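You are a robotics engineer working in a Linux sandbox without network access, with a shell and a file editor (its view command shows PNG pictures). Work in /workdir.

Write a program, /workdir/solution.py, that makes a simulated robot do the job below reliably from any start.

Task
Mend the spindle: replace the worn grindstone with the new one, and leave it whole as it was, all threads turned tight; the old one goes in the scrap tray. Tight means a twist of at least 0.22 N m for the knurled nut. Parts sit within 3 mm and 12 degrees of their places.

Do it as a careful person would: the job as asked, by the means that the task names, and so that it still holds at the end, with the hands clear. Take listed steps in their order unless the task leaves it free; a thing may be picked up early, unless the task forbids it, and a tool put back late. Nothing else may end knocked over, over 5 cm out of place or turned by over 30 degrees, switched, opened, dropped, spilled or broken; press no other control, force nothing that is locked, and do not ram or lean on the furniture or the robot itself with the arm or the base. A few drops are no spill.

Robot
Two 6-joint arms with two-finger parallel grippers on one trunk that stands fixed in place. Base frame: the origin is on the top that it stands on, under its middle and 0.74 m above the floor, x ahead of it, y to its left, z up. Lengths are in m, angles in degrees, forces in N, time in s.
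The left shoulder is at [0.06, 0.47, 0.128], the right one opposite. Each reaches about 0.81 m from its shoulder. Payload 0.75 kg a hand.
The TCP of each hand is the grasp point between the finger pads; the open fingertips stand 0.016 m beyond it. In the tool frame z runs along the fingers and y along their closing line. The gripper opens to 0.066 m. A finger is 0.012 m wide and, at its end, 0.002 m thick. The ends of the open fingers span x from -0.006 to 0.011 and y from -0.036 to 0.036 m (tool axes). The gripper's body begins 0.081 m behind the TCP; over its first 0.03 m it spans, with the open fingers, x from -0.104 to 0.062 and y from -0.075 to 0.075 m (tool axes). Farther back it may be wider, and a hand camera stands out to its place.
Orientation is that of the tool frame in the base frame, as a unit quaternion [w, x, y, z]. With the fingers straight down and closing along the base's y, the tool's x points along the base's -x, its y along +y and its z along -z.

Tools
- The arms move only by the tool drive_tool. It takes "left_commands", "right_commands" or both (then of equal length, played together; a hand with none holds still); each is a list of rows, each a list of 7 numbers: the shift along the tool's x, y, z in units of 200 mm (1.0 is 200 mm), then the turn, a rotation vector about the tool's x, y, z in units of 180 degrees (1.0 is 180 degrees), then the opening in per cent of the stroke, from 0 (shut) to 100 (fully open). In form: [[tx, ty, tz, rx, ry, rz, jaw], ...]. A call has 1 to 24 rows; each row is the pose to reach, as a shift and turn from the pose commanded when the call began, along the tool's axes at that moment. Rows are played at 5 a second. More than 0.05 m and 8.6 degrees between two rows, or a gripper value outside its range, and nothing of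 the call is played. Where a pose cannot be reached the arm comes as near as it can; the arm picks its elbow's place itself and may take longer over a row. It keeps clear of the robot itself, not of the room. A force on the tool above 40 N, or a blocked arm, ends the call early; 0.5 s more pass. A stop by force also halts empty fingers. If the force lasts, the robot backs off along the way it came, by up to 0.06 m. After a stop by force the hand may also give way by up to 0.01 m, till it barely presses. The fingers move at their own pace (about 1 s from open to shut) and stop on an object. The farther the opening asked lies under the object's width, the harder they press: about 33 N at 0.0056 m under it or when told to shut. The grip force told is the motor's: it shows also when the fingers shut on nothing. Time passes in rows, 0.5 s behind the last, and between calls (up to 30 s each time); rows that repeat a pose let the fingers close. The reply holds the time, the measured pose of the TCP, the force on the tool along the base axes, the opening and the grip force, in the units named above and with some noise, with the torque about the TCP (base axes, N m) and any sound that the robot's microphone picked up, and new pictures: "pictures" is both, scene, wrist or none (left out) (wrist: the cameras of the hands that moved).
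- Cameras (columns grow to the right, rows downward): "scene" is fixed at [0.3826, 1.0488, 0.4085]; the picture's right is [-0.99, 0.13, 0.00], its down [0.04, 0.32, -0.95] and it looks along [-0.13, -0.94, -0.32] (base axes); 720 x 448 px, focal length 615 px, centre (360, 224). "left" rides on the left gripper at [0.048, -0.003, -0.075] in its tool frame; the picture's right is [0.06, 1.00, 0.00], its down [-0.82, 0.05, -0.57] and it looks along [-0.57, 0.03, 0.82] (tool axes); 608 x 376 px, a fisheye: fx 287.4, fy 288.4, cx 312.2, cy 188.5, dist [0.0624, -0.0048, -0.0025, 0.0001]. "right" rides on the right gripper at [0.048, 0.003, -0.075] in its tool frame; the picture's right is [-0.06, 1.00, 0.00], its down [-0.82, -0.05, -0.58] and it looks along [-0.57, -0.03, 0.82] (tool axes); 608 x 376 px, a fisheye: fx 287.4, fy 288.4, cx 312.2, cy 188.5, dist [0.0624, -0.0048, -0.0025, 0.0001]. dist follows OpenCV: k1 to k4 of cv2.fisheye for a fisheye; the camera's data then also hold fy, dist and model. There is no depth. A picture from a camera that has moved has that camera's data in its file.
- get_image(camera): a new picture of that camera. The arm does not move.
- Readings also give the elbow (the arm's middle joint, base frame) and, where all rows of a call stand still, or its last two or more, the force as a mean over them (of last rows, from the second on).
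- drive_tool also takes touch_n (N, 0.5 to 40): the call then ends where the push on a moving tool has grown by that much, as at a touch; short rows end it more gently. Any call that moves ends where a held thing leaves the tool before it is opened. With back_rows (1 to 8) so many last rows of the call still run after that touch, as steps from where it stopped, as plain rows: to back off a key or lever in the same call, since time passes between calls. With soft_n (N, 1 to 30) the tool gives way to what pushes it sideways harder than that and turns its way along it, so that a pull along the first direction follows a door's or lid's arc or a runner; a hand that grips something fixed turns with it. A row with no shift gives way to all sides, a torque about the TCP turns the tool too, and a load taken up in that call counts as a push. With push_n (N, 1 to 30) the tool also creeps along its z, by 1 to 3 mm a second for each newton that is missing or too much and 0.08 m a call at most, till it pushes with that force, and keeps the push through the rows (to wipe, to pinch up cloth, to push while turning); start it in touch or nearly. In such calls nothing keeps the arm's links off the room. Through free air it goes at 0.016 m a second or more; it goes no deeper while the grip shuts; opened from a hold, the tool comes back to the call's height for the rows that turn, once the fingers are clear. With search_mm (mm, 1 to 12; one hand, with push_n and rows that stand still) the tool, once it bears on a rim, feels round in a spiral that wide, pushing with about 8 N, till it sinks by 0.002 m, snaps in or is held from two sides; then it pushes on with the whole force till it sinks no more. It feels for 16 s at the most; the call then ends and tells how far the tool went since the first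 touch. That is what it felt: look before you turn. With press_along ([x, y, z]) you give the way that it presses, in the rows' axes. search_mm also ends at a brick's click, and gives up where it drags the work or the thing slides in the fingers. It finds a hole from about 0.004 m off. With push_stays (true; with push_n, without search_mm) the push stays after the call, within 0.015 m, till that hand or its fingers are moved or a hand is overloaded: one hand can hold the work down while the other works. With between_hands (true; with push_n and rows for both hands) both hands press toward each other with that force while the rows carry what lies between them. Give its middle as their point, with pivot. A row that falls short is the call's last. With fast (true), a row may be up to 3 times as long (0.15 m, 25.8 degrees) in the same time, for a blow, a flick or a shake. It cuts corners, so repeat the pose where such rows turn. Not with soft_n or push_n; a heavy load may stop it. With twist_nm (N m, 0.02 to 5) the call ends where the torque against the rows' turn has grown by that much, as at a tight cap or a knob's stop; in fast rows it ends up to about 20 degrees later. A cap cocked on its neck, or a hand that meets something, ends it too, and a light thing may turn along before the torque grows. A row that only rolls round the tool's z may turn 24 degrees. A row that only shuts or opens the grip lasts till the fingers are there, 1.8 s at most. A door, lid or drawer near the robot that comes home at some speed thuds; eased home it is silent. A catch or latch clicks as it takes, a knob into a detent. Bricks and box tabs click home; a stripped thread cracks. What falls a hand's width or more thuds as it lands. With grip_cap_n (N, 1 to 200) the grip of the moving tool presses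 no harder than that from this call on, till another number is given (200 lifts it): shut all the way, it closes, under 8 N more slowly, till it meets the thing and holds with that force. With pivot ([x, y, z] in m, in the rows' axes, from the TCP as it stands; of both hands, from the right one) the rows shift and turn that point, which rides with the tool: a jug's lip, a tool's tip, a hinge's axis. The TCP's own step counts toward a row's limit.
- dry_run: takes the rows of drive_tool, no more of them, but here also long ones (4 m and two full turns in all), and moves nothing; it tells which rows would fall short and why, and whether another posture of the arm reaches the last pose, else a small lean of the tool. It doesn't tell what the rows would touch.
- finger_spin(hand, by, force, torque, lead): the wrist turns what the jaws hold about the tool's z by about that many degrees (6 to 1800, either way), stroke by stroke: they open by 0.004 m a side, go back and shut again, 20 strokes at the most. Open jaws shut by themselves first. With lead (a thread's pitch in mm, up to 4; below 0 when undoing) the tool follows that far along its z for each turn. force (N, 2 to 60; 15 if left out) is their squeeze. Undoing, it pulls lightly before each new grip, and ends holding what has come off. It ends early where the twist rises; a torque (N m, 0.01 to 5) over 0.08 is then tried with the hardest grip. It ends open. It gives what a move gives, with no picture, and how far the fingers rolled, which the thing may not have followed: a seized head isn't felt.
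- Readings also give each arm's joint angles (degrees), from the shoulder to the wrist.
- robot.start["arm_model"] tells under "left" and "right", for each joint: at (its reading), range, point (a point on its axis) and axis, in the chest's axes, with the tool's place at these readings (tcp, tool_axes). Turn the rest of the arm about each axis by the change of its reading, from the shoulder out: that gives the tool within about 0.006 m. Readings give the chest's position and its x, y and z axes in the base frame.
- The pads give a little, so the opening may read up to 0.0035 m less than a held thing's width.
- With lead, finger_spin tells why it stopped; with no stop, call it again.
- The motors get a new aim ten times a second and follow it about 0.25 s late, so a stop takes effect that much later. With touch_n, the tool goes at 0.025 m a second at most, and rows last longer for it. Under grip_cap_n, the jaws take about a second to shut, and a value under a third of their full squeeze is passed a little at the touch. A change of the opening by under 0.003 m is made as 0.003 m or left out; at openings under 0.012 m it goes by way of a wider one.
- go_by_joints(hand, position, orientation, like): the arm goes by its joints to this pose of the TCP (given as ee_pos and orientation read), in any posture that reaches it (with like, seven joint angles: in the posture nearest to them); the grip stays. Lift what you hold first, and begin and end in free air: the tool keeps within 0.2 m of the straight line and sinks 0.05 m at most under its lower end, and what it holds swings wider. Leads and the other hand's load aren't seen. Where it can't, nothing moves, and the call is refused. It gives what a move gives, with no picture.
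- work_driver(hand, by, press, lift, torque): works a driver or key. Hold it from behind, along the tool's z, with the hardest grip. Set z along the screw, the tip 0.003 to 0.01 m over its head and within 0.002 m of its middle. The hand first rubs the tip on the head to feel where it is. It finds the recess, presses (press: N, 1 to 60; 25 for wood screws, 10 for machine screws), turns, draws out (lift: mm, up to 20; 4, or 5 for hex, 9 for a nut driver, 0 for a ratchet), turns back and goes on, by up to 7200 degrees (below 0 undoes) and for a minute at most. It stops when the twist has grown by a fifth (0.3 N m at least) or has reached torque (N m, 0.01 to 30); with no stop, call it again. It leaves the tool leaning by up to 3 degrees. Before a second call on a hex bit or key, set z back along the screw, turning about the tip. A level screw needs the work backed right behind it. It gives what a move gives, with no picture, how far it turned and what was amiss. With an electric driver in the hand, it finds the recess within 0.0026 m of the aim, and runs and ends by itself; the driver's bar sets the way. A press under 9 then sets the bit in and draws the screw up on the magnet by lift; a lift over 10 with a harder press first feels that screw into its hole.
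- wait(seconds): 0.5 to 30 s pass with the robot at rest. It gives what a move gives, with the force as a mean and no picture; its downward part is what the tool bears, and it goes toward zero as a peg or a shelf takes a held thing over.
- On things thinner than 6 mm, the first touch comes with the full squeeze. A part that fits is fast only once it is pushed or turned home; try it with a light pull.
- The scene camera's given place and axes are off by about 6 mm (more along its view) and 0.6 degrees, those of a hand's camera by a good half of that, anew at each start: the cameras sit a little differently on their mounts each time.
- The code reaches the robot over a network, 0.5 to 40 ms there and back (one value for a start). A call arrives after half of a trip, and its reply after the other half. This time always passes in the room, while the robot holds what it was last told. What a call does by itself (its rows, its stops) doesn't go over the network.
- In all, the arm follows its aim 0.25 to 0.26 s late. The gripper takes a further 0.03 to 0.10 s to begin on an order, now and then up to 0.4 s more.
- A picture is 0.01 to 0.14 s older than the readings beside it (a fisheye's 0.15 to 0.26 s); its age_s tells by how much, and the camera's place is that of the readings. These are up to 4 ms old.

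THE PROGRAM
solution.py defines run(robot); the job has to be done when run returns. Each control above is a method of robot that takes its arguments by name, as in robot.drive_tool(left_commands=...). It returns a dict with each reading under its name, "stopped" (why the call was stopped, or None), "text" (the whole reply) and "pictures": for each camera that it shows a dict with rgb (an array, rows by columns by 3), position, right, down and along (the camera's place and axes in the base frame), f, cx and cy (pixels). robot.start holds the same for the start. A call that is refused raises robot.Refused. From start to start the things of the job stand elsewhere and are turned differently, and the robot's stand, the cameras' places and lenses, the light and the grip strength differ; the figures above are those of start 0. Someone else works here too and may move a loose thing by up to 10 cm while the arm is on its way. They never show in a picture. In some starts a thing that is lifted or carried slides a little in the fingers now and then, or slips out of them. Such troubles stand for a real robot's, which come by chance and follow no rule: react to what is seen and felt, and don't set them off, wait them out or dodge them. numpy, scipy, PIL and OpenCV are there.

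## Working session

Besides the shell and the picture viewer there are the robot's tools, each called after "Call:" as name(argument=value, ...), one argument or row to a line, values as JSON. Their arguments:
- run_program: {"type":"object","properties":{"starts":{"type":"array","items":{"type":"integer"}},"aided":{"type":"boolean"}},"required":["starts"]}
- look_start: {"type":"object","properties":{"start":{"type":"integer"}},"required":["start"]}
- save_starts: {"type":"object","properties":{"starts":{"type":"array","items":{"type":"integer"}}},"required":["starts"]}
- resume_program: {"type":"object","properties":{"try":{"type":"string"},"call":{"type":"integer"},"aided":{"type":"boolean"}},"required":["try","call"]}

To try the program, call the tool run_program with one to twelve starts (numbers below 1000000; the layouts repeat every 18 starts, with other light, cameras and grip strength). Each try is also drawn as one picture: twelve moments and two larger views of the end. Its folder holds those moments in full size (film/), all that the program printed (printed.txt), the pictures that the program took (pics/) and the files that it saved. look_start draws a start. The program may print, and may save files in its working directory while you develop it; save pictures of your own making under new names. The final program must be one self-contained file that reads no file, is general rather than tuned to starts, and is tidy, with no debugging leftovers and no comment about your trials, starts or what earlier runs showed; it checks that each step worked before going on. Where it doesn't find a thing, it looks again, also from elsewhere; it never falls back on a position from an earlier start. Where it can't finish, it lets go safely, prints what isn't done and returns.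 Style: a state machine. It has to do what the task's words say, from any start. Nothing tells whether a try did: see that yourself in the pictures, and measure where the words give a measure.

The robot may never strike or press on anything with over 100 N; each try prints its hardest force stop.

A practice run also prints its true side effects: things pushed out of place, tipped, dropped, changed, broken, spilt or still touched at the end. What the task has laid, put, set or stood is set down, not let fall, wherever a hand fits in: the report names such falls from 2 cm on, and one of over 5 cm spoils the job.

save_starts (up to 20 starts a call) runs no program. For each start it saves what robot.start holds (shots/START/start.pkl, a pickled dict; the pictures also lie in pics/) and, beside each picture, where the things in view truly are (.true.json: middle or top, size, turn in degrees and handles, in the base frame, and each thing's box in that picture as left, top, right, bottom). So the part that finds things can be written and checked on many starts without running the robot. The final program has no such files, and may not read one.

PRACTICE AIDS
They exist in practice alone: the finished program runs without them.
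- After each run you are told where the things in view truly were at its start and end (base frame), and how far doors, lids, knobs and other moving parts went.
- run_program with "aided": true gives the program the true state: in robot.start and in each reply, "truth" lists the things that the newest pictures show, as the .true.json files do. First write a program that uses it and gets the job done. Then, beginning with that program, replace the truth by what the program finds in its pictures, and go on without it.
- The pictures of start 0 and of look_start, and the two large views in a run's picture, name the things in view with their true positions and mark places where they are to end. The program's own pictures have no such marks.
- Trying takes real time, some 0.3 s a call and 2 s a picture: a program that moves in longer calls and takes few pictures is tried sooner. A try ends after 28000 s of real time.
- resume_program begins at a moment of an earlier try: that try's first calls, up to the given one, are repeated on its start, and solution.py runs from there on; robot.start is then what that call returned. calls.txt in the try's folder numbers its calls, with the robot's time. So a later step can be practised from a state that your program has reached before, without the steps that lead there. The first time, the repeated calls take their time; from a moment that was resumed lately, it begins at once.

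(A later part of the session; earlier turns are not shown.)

```bash
cd /workdir; ls; ls dev dev/src; cat dev/base0.py; cat dev/kin.py
```

```text
dev
pics
runs
shots
solution.py
start0
view
dev:
ba.py
base0.py
cam.py
e1.py
e2.py
e3.py
e4.py
e5.py
e6.py
e7.py
e8.py
e9.py
g.pkl
kin.py
mont.py
src
t1.py
t2.py
tags.py

dev/src:
import numpy as np, pickle, time
from scipy.spatial.transform import Rotation as Rot
np.set_printoptions(precision=4, suppress=True, linewidth=160)
def qR(q): return Rot.from_quat([q[1],q[2],q[3],q[0]]).as_matrix()
def Rq(R):
    q=Rot.from_matrix(R).as_quat(); return [q[3],q[0],q[1],q[2]]
def Rz(d): return Rot.from_euler('z',d,degrees=True).as_matrix()
def Ry(d): return Rot.from_euler('y',d,degrees=True).as_matrix()
def Rx(d): return Rot.from_euler('x',d,degrees=True).as_matrix()
DOWN=np.diag([-1.,1.,-1.])
def down(yaw,pitch=0): return Rz(yaw)@Ry(pitch)@DOWN
LOG=[]
def save():
    pickle.dump(LOG,open('log.pkl','wb'))
class Arm:
    def __init__(s,robot,side):
        s.robot=robot; s.side=side; s.r=robot.start
        s.p=np.array(s.r[side+'_ee_pos']); s.R=qR(s.r[side+'_orientation']); s.jaw=100
    def pos(s): return np.array(s.r[s.side+'_ee_pos'])
    def rot(s): return qR(s.r[s.side+'_orientation'])
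    def note(s,tag,r,full=False):
        s.r=r; h=s.side
        LOG.append((tag,s.p.copy(),s.R.copy(),dict(r)))
        e=Rot.from_matrix(s.rot()@s.R.T).as_rotvec(degrees=True)
        print(f"{tag:10s} t={r['t']:.1f} p={s.pos()} err={np.round((s.pos()-s.p)*1000,1)} rerr={np.round(e,1)} F={r[h+'_wrist_force']} T={r[h+'_ft_torque']} w={r[h+'_width']} g={r[h+'_gripper_force']} stop={r['stopped']}")
        if full: print(r['text'])
        return r
    def move(s,p=None,R=None,jaw=None,step=0.03,astep=8.0,hold=0,tag='',full=False,**kw):
        p=s.p if p is None else np.array(p,float); R=s.R if R is None else R
        if jaw is not None: s.jaw=jaw
        while True:
            d=s.R.T@(p-s.p); rv=Rot.from_matrix(s.R.T@R).as_rotvec()
            n=max(1,int(np.ceil(np.linalg.norm(d)/step)),int(np.ceil(np.degrees(np.linalg.norm(rv))/astep)))
            m=min(n,24-hold)
            rows=[list(d*k/n/0.2)+list(rv*k/n/np.pi)+[s.jaw] for k in range(1,m+1)]
            if m==n: rows+=[rows[-1]]*hold
            r=s.robot.drive_tool(**{s.side+'_commands':[[float(x) for x in w] for w in rows]},**kw)
            s.p=s.p+s.R@d*m/n; s.R=s.R@Rot.from_rotvec(rv*m/n).as_matrix()
            s.note(tag,r,full)
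            if m==n or r['stopped']: return r
    def pic(s,tag,cam=None):
        r=s.robot.get_image(camera=cam or s.side)
        LOG.append((tag,s.p.copy(),s.R.copy(),dict(r)))
        return r
def truth(r,name):
    for t in r.get('truth',[]):
        if t['name']==name and 'centre' in t: return t
def settle(a,p,R,n=4,tol=0.0006,tag='settle'):
    p=np.array(p,float)
    for i in range(n):
        e=p-a.pos(); re=Rot.from_matrix(R@a.rot().T).as_rotvec()
        if np.linalg.norm(e)<tol and np.degrees(np.linalg.norm(re))<0.4: break
        a.move(a.p+e,Rot.from_rotvec(re).as_matrix()@a.R,tag=tag,hold=1)
def tr(a,*names):
    for n in names:
        t=truth(a.r,n)
        if t: print('     ',n,t['centre'],t['size'],'yaw',t['yaw'],'tilt',t['tilt'],t['foot_top_z'])
UPPER, FORE, TOOL, BEND = np.hypot(0.06,0.3), 0.3, 0.2, np.arctan2(0.06,0.3)
def _rz(a):
    c,s=np.cos(a),np.sin(a); return np.array([[c,-s,0],[s,c,0],[0,0,1]])
def _ry(a):
    c,s=np.cos(a),np.sin(a); return np.array([[c,0,s],[0,1,0],[-s,0,c]])
def fk(sh,q):
    B=_rz(q[0]); e=sh+B@_ry(q[1]+BEND)[:,2]*UPPER; F=B@_ry(q[1]+q[2]); w=e+F[:,2]*FORE
    R=F@_rz(q[3])@_ry(q[4])@_rz(q[5]); return w+R[:,2]*TOOL,R
def ik(sh,p,R):
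    w=p-R[:,2]*TOOL-sh; r=np.hypot(w[0],w[1]); d=np.hypot(r,w[2]); a=np.arctan2(w[1],w[0])
    k=np.arccos(np.clip((d*d-UPPER**2-FORE**2)/(2*UPPER*FORE),-1,1))
    up=np.arctan2(r,w[2])-np.arctan2(FORE*np.sin(k),UPPER+FORE*np.cos(k))
    W=(_rz(a)@_ry(up+k)).T@R
    return np.array([a,up-BEND,k+BEND,np.arctan2(W[1,2],W[0,2]),np.arccos(W[2,2]),np.arctan2(W[2,1],-W[2,0])])
```

```bash
cd /workdir; cat dev/cam.py; cat dev/tags.py; cat dev/ba.py; ls runs 2>/dev/null | head -50
```

```text
import numpy as np, cv2, pickle, json
from scipy.spatial.transform import Rotation as Rot
from scipy.optimize import least_squares
np.set_printoptions(precision=4, suppress=True, linewidth=160)
class Cam:
    def __init__(s,d):
        s.d=d; s.rgb=d.get('rgb'); s.p=np.array(d['position'],float)
        M=np.array([d['right'],d['down'],d['along']],float).T
        u,_,v=np.linalg.svd(M); s.R=u@v
        s.fx=d['f']; s.fy=d.get('fy',d['f']); s.cx=d['cx']; s.cy=d['cy']; s.k=d.get('dist')
    def projc(s,Q):
        Q=np.atleast_2d(Q)
        if s.k is None: return np.c_[s.fx*Q[:,0]/Q[:,2]+s.cx,s.fy*Q[:,1]/Q[:,2]+s.cy]
        r=np.hypot(Q[:,0],Q[:,1])+1e-12; t=np.arctan2(r,Q[:,2]); k=s.k
        td=t*(1+k[0]*t**2+k[1]*t**4+k[2]*t**6+k[3]*t**8)
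        return np.c_[s.fx*td*Q[:,0]/r+s.cx,s.fy*td*Q[:,1]/r+s.cy]
    def proj(s,P): return s.projc((np.atleast_2d(P)-s.p)@s.R)
    def rayc(s,uv):
        uv=np.atleast_2d(uv).astype(float); x=(uv[:,0]-s.cx)/s.fx; y=(uv[:,1]-s.cy)/s.fy
        if s.k is None:
            Q=np.c_[x,y,np.ones(len(x))]; return Q/np.linalg.norm(Q,axis=1)[:,None]
        td=np.hypot(x,y)+1e-12; t=td.copy(); k=s.k
        for _ in range(12): t=td/(1+k[0]*t**2+k[1]*t**4+k[2]*t**6+k[3]*t**8)
        return np.c_[np.sin(t)*x/td,np.sin(t)*y/td,np.cos(t)]
    def ray(s,uv): return s.rayc(uv)@s.R.T
    def onz(s,uv,z):
        d=s.ray(uv); return s.p+d*((z-s.p[2])/d[:,2])[:,None]
def Rz(d): return Rot.from_euler('z',d,degrees=True).as_matrix()
def qR(q): return Rot.from_quat([q[1],q[2],q[3],q[0]]).as_matrix()
def ortho(cam,c,yaw,z,half=0.11,res=0.00025):
    n=int(2*half/res); g=(np.arange(n)+.5)*res-half
    X,Y=np.meshgrid(g,-g); P=np.c_[X.ravel(),Y.ravel(),np.zeros(n*n)]@Rz(yaw).T+[c[0],c[1],z]
    uv=cam.proj(P).astype(np.float32)
    return cv2.remap(cam.rgb,uv[:,0].reshape(n,n),uv[:,1].reshape(n,n),cv2.INTER_CUBIC)
def pics(run):
    L=pickle.load(open(run+'/log.pkl','rb')); out={}; last=None
    for tag,p,R,r in L:
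        if 't' in r: last=r
        for c,d in r.get('pictures',{}).items():
            out[tag if c!='scene' else tag+'_scene']=(Cam(d),last,r)
    return out
def show(im,name='view/m.png'): cv2.imwrite(name,im[:,:,::-1])
import sys; sys.path.insert(0,'dev')
from cam import *
def tile(ims,cols):
    h=max(i.shape[0] for i in ims); w=max(i.shape[1] for i in ims)
    M=np.zeros((h*((len(ims)+cols-1)//cols),w*cols,3),np.uint8)
    for k,i in enumerate(ims): M[(k//cols)*h:(k//cols)*h+i.shape[0],(k%cols)*w:(k%cols)*w+i.shape[1]]=i
    return M
if __name__=='__main__':
    P=pics(sys.argv[1]); cols=int(sys.argv[2]); sc=float(sys.argv[3]); x0,y0,x1,y1=map(int,sys.argv[4].split(','))
    ims=[]
    for t in sys.argv[5:]:
        im=cv2.resize(P[t][0].rgb[y0:y1,x0:x1],None,fx=sc,fy=sc,interpolation=cv2.INTER_CUBIC); cv2.putText(im,t,(4,14),0,0.5,(255,255,0)); ims.append(im)
    show(tile(ims,cols))
import sys; sys.path.insert(0,'dev')
from cam import *
from tags import tile
import copy
G=dict(sa=.066,sb=.051,sx=0,sy=0,sz=.0135,px0=-.078,px1=.078,py0=-.063,py1=.063,rx=.014,ry0=-.058,ry1=-.034,rz=.068,
       lidr=.038,lidz=.129,knobr=.013,nutr=.0167,nutb=.0065,stoner=.029,labr=.019,shr=.005,shz=.110,flr=.02,flz=.089,hubr=.0135,hubb=.007,lowr=.02)
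def circle(r,z,n=48):
    a=np.arange(n)*2*np.pi/n
    return np.c_[r*np.cos(a),r*np.sin(a),np.full(n,z)],np.c_[-np.sin(a),np.cos(a),0*a]
def line(a,b,n):
    t=(np.arange(n)+.5)/n; a=np.array(a);b=np.array(b)
    return a+t[:,None]*(b-a),np.tile((b-a)/np.linalg.norm(b-a),(n,1))
def model(g,stage):
    F={}
    x0,x1,y0,y1=g['px0'],g['px1'],g['py0'],g['py1']; z=.012
    F['pS']=line([x0,y0,z],[x1,y0,z],30);F['pE']=line([x1,y0,z],[x1,y1,z],24);F['pN']=line([x1,y1,z],[x0,y1,z],30);F['pW']=line([x0,y1,z],[x0,y0,z],24)
    a,b,c,z=g['rx'],g['ry0'],g['ry1'],g['rz']
    F['rS']=line([-a,b,z],[a,b,z],10);F['rE']=line([a,b,z],[a,c,z],10);F['rN']=line([a,c,z],[-a,c,z],10);F['rW']=line([-a,c,z],[-a,b,z],10)
    if stage=='g': F['lid']=circle(g['lidr'],g['lidz']);F['knob']=circle(g['knobr'],.147,24)
    if stage=='n': F['nut']=circle(g['nutr'],.114);F['nutb']=circle(g['nutb'],.114,16)
    if stage in 'nfw': F['stone']=circle(g['stoner'],.086)
    if stage=='w': F['lab']=circle(g['labr'],.086)
    if stage=='f': F['fl']=circle(g['flr'],g['flz']);F['hub']=circle(g['hubr'],.1,32)
    if stage in 'fwb': F['sh']=circle(g['shr'],g['shz'],20)
    if stage=='b': F['low']=circle(g['lowr'],.061)
    return F
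def screws(g): return np.array([[g['sx']+i*g['sa'],g['sy']+j*g['sb'],g['sz']] for j in (-1,1) for i in (-1,1)])
def occl(stage):
    O=[(.027,.012,.055),(.006,.05,.108)]
    if stage=='g': O+=[(.038,.012,.129),(.013,.129,.147)]
    if stage in 'gnfw': O+=[(.029,.061,.086)]
    if stage in 'gnf': O+=[(.0135,.086,.1)]
    if stage in 'gn': O+=[(.017,.1,.114)]
    return O
def hidden(P,c,O,m=.001):
    h=np.zeros(len(P),bool); d=c-P
    for r,z0,z1 in O:
        t0=np.clip((z0-P[:,2])/d[:,2],0,1); t1=np.clip((z1-P[:,2])/d[:,2],0,1)
        t=np.clip(-(P[:,:2]*d[:,:2]).sum(1)/(d[:,:2]**2).sum(1),t0,t1)
        h|=(np.linalg.norm(P[:,:2]+t[:,None]*d[:,:2],axis=1)<r+m)&(P[:,2]<z1-.0015)
    return h
def samp(img,uv):
    s=uv.shape[:-1]; u=uv.reshape(-1,1,2).astype(np.float32) if uv.ndim==2 else uv.reshape(s[0],-1,2).astype(np.float32)
    return cv2.remap(img,u[...,0],u[...,1],cv2.INTER_CUBIC,borderMode=cv2.BORDER_REPLICATE).reshape(*s,-1)
def edges(img,uv,n,L):
    t=np.arange(-L-1,L+1.01,.5); tn=np.c_[-n[:,1],n[:,0]]
    q=uv[:,None,None]+t[None,:,None,None]*n[:,None,None]+np.array([-1.5,0,1.5])[None,None,:,None]*tn[:,None,None]
    p=samp(img,q).mean(2); gr=np.linalg.norm(p[:,2:]-p[:,:-2],axis=2); t=t[1:-1]
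    k=np.clip((gr*np.exp(-.5*(t/L)**2)).argmax(1),1,len(t)-2); i=np.arange(len(uv))
    a,b,c=gr[i,k-1],gr[i,k],gr[i,k+1]
    ok=(b>=a*.98)&(b>=c*.98)
    return t[k]+.5*np.clip(.5*(a-c)/np.minimum(a-2*b+c,-1e-6),-1,1),b*ok
def screw_centre(gray,uv,rad,reach):
    dog=cv2.GaussianBlur(gray,(0,0),rad*1.5)-cv2.GaussianBlur(gray,(0,0),rad*.7)
    mx=(dog==cv2.dilate(dog,np.ones((7,7))))&(dog>20); ys,xs=np.nonzero(mx)
    d=np.hypot(xs-uv[0],ys-uv[1]); k=d.argmin()
    if d[k]>reach: return None
    c=np.array([xs[k],ys[k]],float); a=np.arange(24)*np.pi/12; n=np.c_[np.cos(a),np.sin(a)]
    for it in range(3):
        t=np.arange(0,rad*1.4+3,.25); p=samp(gray,c+t[None,:,None]*n[:,None])[...,0]
        out=p[:,-4:].mean(1); lo=np.percentile(p[:,t<rad],30)
        if out.min()<lo+.6*(np.median(out)-lo) or not(rad+3<c[1]<376-rad-3): return None
        mid=(out+lo)/2; k=len(t)-1-(p<mid[:,None])[:,::-1].argmax(1); k=np.minimum(k,len(t)-2); i=np.arange(24)
        r=t[k]+.25*np.clip((mid-p[i,k])/(p[i,k+1]-p[i,k]+1e-6),0,1)
        c=c+2*(r[:,None]*n).mean(0)
    return c
def posed(c0,x):
    c=copy.copy(c0); c.R=Rot.from_rotvec(x[:3]).as_matrix()@c0.R; c.p=c0.p+x[3:6]; return c
def toplate(c,S,yaw):
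    c=copy.copy(c); c.R=Rz(-yaw)@c.R; c.p=Rz(-yaw)@(c.p-S); return c
def observe(c,g,stage,L,reach):
    img=cv2.GaussianBlur(c.rgb.astype(np.float32),(0,0),.8); gray=img.mean(2)
    dark=cv2.dilate(cv2.morphologyEx((gray<62).astype(np.uint8),cv2.MORPH_OPEN,np.ones((15,15))),np.ones((13,13)))
    obs={}; O=occl(stage)
    for k,(P,T) in model(g,stage).items():
        uv=c.proj(P); d=c.proj(P+T*1e-4)-uv; n=np.c_[d[:,1],-d[:,0]]/np.linalg.norm(d,axis=1)[:,None]
        ok=~hidden(P,c.p,O)&(uv[:,0]>5)&(uv[:,0]<602)&(uv[:,1]>5)&(uv[:,1]<370)
        if k[0] in 'pr': ok&=dark[np.clip(uv[:,1],0,375).astype(int),np.clip(uv[:,0],0,607).astype(int)]==0
        if k[0] in 'pr' and k[1] in 'SENW':
            out=np.cross(T[0],[0,0,1]); 
            if (c.p-P[0])@out>0.004: ok[:]=False
        t,s=edges(img,uv,n,L); ok&=s>2.5
        obs[k]=(np.nonzero(ok)[0],(uv+t[:,None]*n)[ok],n[ok],np.minimum(s[ok]/12,1)**.5)
    sc=[]
    for i,P in enumerate(screws(g)):
        if hidden(P[None],c.p,O,.005)[0]: continue
        q=screw_centre(gray,c.proj(P)[0],.0045*c.fx/np.linalg.norm(P-c.p),reach)
        if q is not None: sc.append((i,q))
    return obs,sc
def resid(c,g,stage,obs,sc,F=None):
    F=F or model(g,stage); R=[]
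    for k,(i,q,n,w) in obs.items():
        if len(i): R.append(((c.proj(F[k][0][i])-q)*n).sum(1)*w)
    S=screws(g)
    for i,q in sc: R.append(np.tile(c.proj(S[i])[0]-q,8))
    return np.concatenate(R) if R else np.zeros(0)
def draw(c,g,stage,obs,sc,s=3,box=(190,0,440,240)):
    im=cv2.resize(c.rgb,None,fx=s,fy=s,interpolation=cv2.INTER_CUBIC); F=model(g,stage)
    pt=lambda u:(int(round((u[0]+.5)*s-.5)),int(round((u[1]+.5)*s-.5)))
    for k,(i,q,n,w) in obs.items():
        for u in q: cv2.circle(im,pt(u),1,(255,0,0),-1)
        for u in c.proj(F[k][0])[i]: cv2.circle(im,pt(u),1,(0,255,0),-1)
    for u in c.proj(screws(g)): cv2.circle(im,pt(u),2,(0,255,0),-1)
    for i,u in sc: cv2.circle(im,pt(u),1,(255,0,0),-1)
    return im[box[1]*s:box[3]*s,box[0]*s:box[2]*s]
if __name__=='__main__':
    P={}
    for r in ('runs/002_start0','runs/003_start0','runs/006_start0'): P.update(pics(r))
    S=np.array([0.24749,0.17678,0])
    V=[('p4','g'),('p1','g'),('p5','g'),('n1','n'),('n3','n'),('n4','n'),('f1','f'),('f3','f'),('w1','w'),('w3','w'),('b1','b'),('b3','b'),('b2','b')]
    C=[toplate(P[t][0],S,-135) for t,s in V]; X=np.zeros((len(V),6)); g=dict(G)
    for k,(t,s) in enumerate(V):
        for reach in (22,8):
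            obs,sc=observe(posed(C[k],X[k]),g,s,3,reach)
            X[k]=least_squares(lambda x:np.r_[resid(posed(C[k],x),g,s,{},sc),(x[:3]-[0,0,-.05*0])*[60,60,10],x[3:]*100],X[k]).x
    free=[k for k in g if k not in('sz','stoner')]
    for it,L in enumerate((6,5,4,3,2,2)):
        Ob=[observe(posed(C[k],X[k]),g,s,L,6) for k,(t,s) in enumerate(V)]
        def f(v):
            gg=dict(g); gg.update(zip(free,v[:len(free)])); x=v[len(free):].reshape(-1,6); M={s:model(gg,s) for s in 'gnfwb'}
            return np.concatenate([resid(posed(C[k],x[k]),gg,s,*Ob[k],M[s]) for k,(t,s) in enumerate(V)]+[(v[:len(free)]-[G[k] for k in free])*100,(x[:,3:]*30).ravel()])
        r=least_squares(f,np.r_[[g[k] for k in free],X.ravel()],loss='cauchy',f_scale=max(.4,L/4),x_scale=1e-3,max_nfev=12)
        g.update(zip(free,r.x[:len(free)])); X=r.x[len(free):].reshape(-1,6); print(it,np.median(abs(r.fun)))
    print({k:round(float(v)*1000,2) for k,v in g.items()})
    for k,(t,s) in enumerate(V): print(t,len(Ob[k][1]),np.round(np.degrees(X[k,:3]),2),np.round(X[k,3:]*1000,1),P[t][1]['left_ft_torque'],P[t][1]['left_wrist_force'])
    show(tile([draw(posed(C[k],X[k]),g,V[k][1],*Ob[k],s=2) for k in (0,4,5,6,7,9,10,11,12)],3))
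    pickle.dump(g,open('dev/g.pkl','wb'))
002_start0
003_start0
004_start0
005_start0
006_start0
007_start0
008_start3
008_start4
009_start0
009_start17
009_start3
010_start1
010_start11
010_start13
010_start15
010_start16
010_start2
010_start4
010_start5
010_start6
010_start7
010_start8
010_start9
```

View /workdir/start0/pics/000_scene.png

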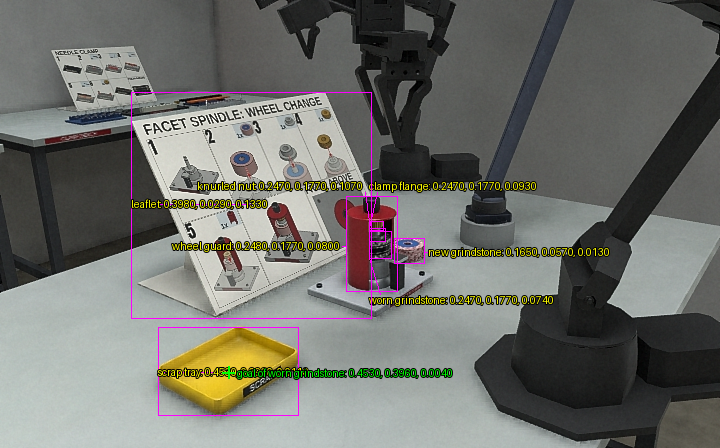

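```bash
cd /workdir; cat solution.py | head -120; cat dev/e9.py | head -60; python3 dev/tags.py runs/010_start4 3 0.8 0,0,608,376 left0 left1 left2 right0 right1 right2; cat shots/0/pics/000_scene.true.json | head -c 3000
```

```text
import numpy as np, pickle, time
from scipy.spatial.transform import Rotation as Rot
np.set_printoptions(precision=4, suppress=True, linewidth=160)
def qR(q): return Rot.from_quat([q[1],q[2],q[3],q[0]]).as_matrix()
def Rq(R):
    q=Rot.from_matrix(R).as_quat(); return [q[3],q[0],q[1],q[2]]
def Rz(d): return Rot.from_euler('z',d,degrees=True).as_matrix()
def Ry(d): return Rot.from_euler('y',d,degrees=True).as_matrix()
def Rx(d): return Rot.from_euler('x',d,degrees=True).as_matrix()
DOWN=np.diag([-1.,1.,-1.])
def down(yaw,pitch=0): return Rz(yaw)@Ry(pitch)@DOWN
LOG=[]
def save():
    pickle.dump(LOG,open('log.pkl','wb'))
class Arm:
    def __init__(s,robot,side):
        s.robot=robot; s.side=side; s.r=robot.start
        s.p=np.array(s.r[side+'_ee_pos']); s.R=qR(s.r[side+'_orientation']); s.jaw=100
    def pos(s): return np.array(s.r[s.side+'_ee_pos'])
    def rot(s): return qR(s.r[s.side+'_orientation'])
    def note(s,tag,r,full=False):
        s.r=r; h=s.side
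        LOG.append((tag,s.p.copy(),s.R.copy(),dict(r)))
        e=Rot.from_matrix(s.rot()@s.R.T).as_rotvec(degrees=True)
        print(f"{tag:10s} t={r['t']:.1f} p={s.pos()} err={np.round((s.pos()-s.p)*1000,1)} rerr={np.round(e,1)} F={r[h+'_wrist_force']} T={r[h+'_ft_torque']} w={r[h+'_width']} g={r[h+'_gripper_force']} stop={r['stopped']}")
        if full: print(r['text'])
        return r
    def move(s,p=None,R=None,jaw=None,step=0.03,astep=8.0,hold=0,tag='',full=False,**kw):
        p=s.p if p is None else np.array(p,float); R=s.R if R is None else R
        if jaw is not None: s.jaw=jaw
        while True:
            d=s.R.T@(p-s.p); rv=Rot.from_matrix(s.R.T@R).as_rotvec()
            n=max(1,int(np.ceil(np.linalg.norm(d)/step)),int(np.ceil(np.degrees(np.linalg.norm(rv))/astep)))
            m=min(n,24-hold)
            rows=[list(d*k/n/0.2)+list(rv*k/n/np.pi)+[s.jaw] for k in range(1,m+1)]
            if m==n: rows+=[rows[-1]]*hold
            r=s.robot.drive_tool(**{s.side+'_commands':[[float(x) for x in w] for w in rows]},**kw)
            s.p=s.p+s.R@d*m/n; s.R=s.R@Rot.from_rotvec(rv*m/n).as_matrix()
            s.note(tag,r,full)
            if m==n or r['stopped']: return r
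    def pic(s,tag,cam=None):
        r=s.robot.get_image(camera=cam or s.side)
        LOG.append((tag,s.p.copy(),s.R.copy(),dict(r)))
        return r
def truth(r,name):
    for t in r.get('truth',[]):
        if t['name']==name and 'centre' in t: return t
def settle(a,p,R,n=4,tol=0.0006,tag='settle'):
    p=np.array(p,float)
    for i in range(n):
        e=p-a.pos(); re=Rot.from_matrix(R@a.rot().T).as_rotvec()
        if np.linalg.norm(e)<tol and np.degrees(np.linalg.norm(re))<0.4: break
        a.move(a.p+e,Rot.from_rotvec(re).as_matrix()@a.R,tag=tag,hold=1)
def tr(a,*names):
    for n in names:
        t=truth(a.r,n)
        if t: print('     ',n,t['centre'],t['size'],'yaw',t['yaw'],'tilt',t['tilt'],t['foot_top_z'])
UPPER, FORE, TOOL, BEND = np.hypot(0.06,0.3), 0.3, 0.2, np.arctan2(0.06,0.3)
def _rz(a):
    c,s=np.cos(a),np.sin(a); return np.array([[c,-s,0],[s,c,0],[0,0,1]])
def _ry(a):
    c,s=np.cos(a),np.sin(a); return np.array([[c,0,s],[0,1,0],[-s,0,c]])
def fk(sh,q):
    B=_rz(q[0]); e=sh+B@_ry(q[1]+BEND)[:,2]*UPPER; F=B@_ry(q[1]+q[2]); w=e+F[:,2]*FORE
    R=F@_rz(q[3])@_ry(q[4])@_rz(q[5]); return w+R[:,2]*TOOL,R
def ik(sh,p,R):
    w=p-R[:,2]*TOOL-sh; r=np.hypot(w[0],w[1]); d=np.hypot(r,w[2]); a=np.arctan2(w[1],w[0])
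    k=np.arccos(np.clip((d*d-UPPER**2-FORE**2)/(2*UPPER*FORE),-1,1))
    up=np.arctan2(r,w[2])-np.arctan2(FORE*np.sin(k),UPPER+FORE*np.cos(k))
    W=(_rz(a)@_ry(up+k)).T@R
    return np.array([a,up-BEND,k+BEND,np.arctan2(W[1,2],W[0,2]),np.arccos(W[2,2]),np.arctan2(W[2,1],-W[2,0])])
_out=open('out.txt','w')
def print(*a): _out.write(' '.join(str(x) for x in a)+'\n'); _out.flush()
def run(robot):
    A={s:Arm(robot,s) for s in ('left','right')}
    for side,sg in (('left',1),('right',-1)):
        a=A[side]; a.move([a.p[0],a.p[1],max(a.p[2],0.30)],tag='up'); a.move([0.3,sg*0.42,0.325],down(0),tag='home')
    for side,sg in (('left',1),('right',-1)):
        a=A[side]; sh=np.array([0.06,sg*0.47,0.128])
        for k,(p,yaw,pitch) in enumerate((([0.38,0.37,0.32],-15,0),([0.27,0.25,0.32],-20,0),([0.15,0.2,0.32],-15,18))):
            p=np.array(p)*[1,sg,1]; R=down(yaw*sg,pitch)
            a.move(p,R,hold=1,tag=side+str(k),pictures='wrist')
        g=truth(robot.start,'new grindstone')
        if side=='left' and g and abs(g['centre'][0]-0.23)<0.01 and g['centre'][1]<0.1:
            p=np.array([0.33,0.42,0.16]); R=down(-20)
            a.move([0.3,0.35,0.32],R)
            r=robot.go_by_joints(hand=side,position=list(p),orientation=[float(v) for v in Rq(R)]); a.p,a.R=p,R; a.note('sync',r)
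            rng=np.random.default_rng(0); q0=ik(sh,p,R); back=np.radians([1.0,-1.6,-1.6,1.2,1.6,1.2])
            for prof in ([1,1,0.5,0,0],[1,1,0.5,0.25,0.1,0,0],[1,1,.7,.5,.35,.25,.15,.07,0,0]):
              for k in range(5):
                q=q0+np.radians(rng.normal(0,0.3,6)); rows=[]
                for f in prof:
                    pp,RR=fk(sh,q+f*back); rows.append([float(v) for v in list(a.R.T@(pp-a.p)/0.2)+list(Rot.from_matrix(a.R.T@RR).as_rotvec()/np.pi)+[100]])
                r=robot.drive_tool(left_commands=rows); a.p,a.R=pp,RR; a.r=r
                p1=a.pos(); q1=ik(sh,a.pos(),a.rot()); a.r=robot.wait(seconds=2)
                print('   LAG',len(prof),np.round(np.degrees(q-q1),2),np.round((p1-pp)*1000,1),np.round((a.pos()-p1)*1000,1))
            a.move([0.3,0.40,0.32],R)
        a.move([0.3,sg*0.45,0.325],down(0),tag='home')
    a.pic('end','scene')
    save()
_out=open('out.txt','w')
def print(*a): _out.write(' '.join(str(x) for x in a)+'\n'); _out.flush()
def run(robot):
    A={s:Arm(robot,s) for s in ('left','right')}
    for side,sg in (('left',1),('right',-1)):
        a=A[side]; a.move([a.p[0],a.p[1],max(a.p[2],0.30)],tag='up'); a.move([0.3,sg*0.42,0.325],down(0),tag='home')
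    for side,sg in (('left',1),('right',-1)):
        a=A[side]; sh=np.array([0.06,sg*0.47,0.128])
        for k,(p,yaw,pitch) in enumerate((([0.38,0.37,0.32],-15,0),([0.27,0.25,0.32],-20,0),([0.15,0.2,0.32],-15,18))):
            p=np.array(p)*[1,sg,1]; R=down(yaw*sg,pitch)
            a.move(p,R,hold=1,tag=side+str(k),pictures='wrist')
        g=truth(robot.start,'new grindstone')
        if side=='left' and g and abs(g['centre'][0]-0.23)<0.01 and g['centre'][1]<0.1:
            p=np.array([0.33,0.42,0.16]); R=down(-20)
            a.move([0.3,0.35,0.32],R)
            r=robot.go_by_joints(hand=side,position=list(p),orientation=[float(v) for v in Rq(R)]); a.p,a.R=p,R; a.note('sync',r)
            rng=np.random.default_rng(0); q0=ik(sh,p,R); back=np.radians([1.0,-1.6,-1.6,1.2,1.6,1.2])
            for prof in ([1,1,0.5,0,0],[1,1,0.5,0.25,0.1,0,0],[1,1,.7,.5,.35,.25,.15,.07,0,0]):
              for k in range(5):
                q=q0+np.radians(rng.normal(0,0.3,6)); rows=[]
                for f in prof:
                    pp,RR=fk(sh,q+f*back); rows.append([float(v) for v in list(a.R.T@(pp-a.p)/0.2)+list(Rot.from_matrix(a.R.T@RR).as_rotvec()/np.pi)+[100]])
                r=robot.drive_tool(left_commands=rows); a.p,a.R=pp,RR; a.r=r
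                p1=a.pos(); q1=ik(sh,a.pos(),a.rot()); a.r=robot.wait(seconds=2)
                print('   LAG',len(prof),np.round(np.degrees(q-q1),2),np.round((p1-pp)*1000,1),np.round((a.pos()-p1)*1000,1))
            a.move([0.3,0.40,0.32],R)
        a.move([0.3,sg*0.45,0.325],down(0),tag='home')
    a.pic('end','scene')
    save()
{"time_s": 0.0, "things": [{"name": "new grindstone", "centre": [0.165, 0.057, 0.013], "size": [0.058, 0.058, 0.025], "yaw": 56.0, "tilt": 0, "foot_top_z": [0.0, 0.025], "box": [394, 238, 424, 263]}, {"name": "clamp flange", "centre": [0.247, 0.177, 0.093], "size": [0.04, 0.04, 0.014], "yaw": -135.0, "tilt": 0, "foot_top_z": [0.086, 0.1], "box": [369, 228, 385, 241]}, {"name": "knurled nut", "centre": [0.247, 0.177, 0.107], "size": [0.034, 0.034, 0.014], "yaw": -135.0, "tilt": 0, "foot_top_z": [0.1, 0.114], "box": [369, 221, 383, 230]}, {"name": "wheel guard", "centre": [0.248, 0.177, 0.08], "size": [0.077, 0.076, 0.135], "yaw": -135.0, "tilt": 0, "foot_top_z": [0.012, 0.147], "box": [346, 196, 397, 291]}, {"name": "worn grindstone", "centre": [0.247, 0.177, 0.074], "size": [0.058, 0.058, 0.025], "yaw": -135.0, "tilt": 0, "foot_top_z": [0.061, 0.086], "box": [369, 231, 391, 258]}, {"name": "scrap tray", "top": [0.453, 0.396, 0.004], "size": [0.12, 0.1], "yaw": -135.0}, {"name": "scrap tray", "centre": [0.453, 0.396, 0.011], "size": [0.13, 0.11, 0.022], "yaw": -135.0, "tilt": 0, "foot_top_z": [0.0, 0.022], "box": [158, 327, 298, 415]}, {"name": "leaflet", "centre": [0.398, 0.029, 0.133], "size": [0.42, 0.193, 0.265], "yaw": -136.0, "tilt": 0, "foot_top_z": [0.0, 0.265], "box": [131, 92, 371, 318]}]}
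```

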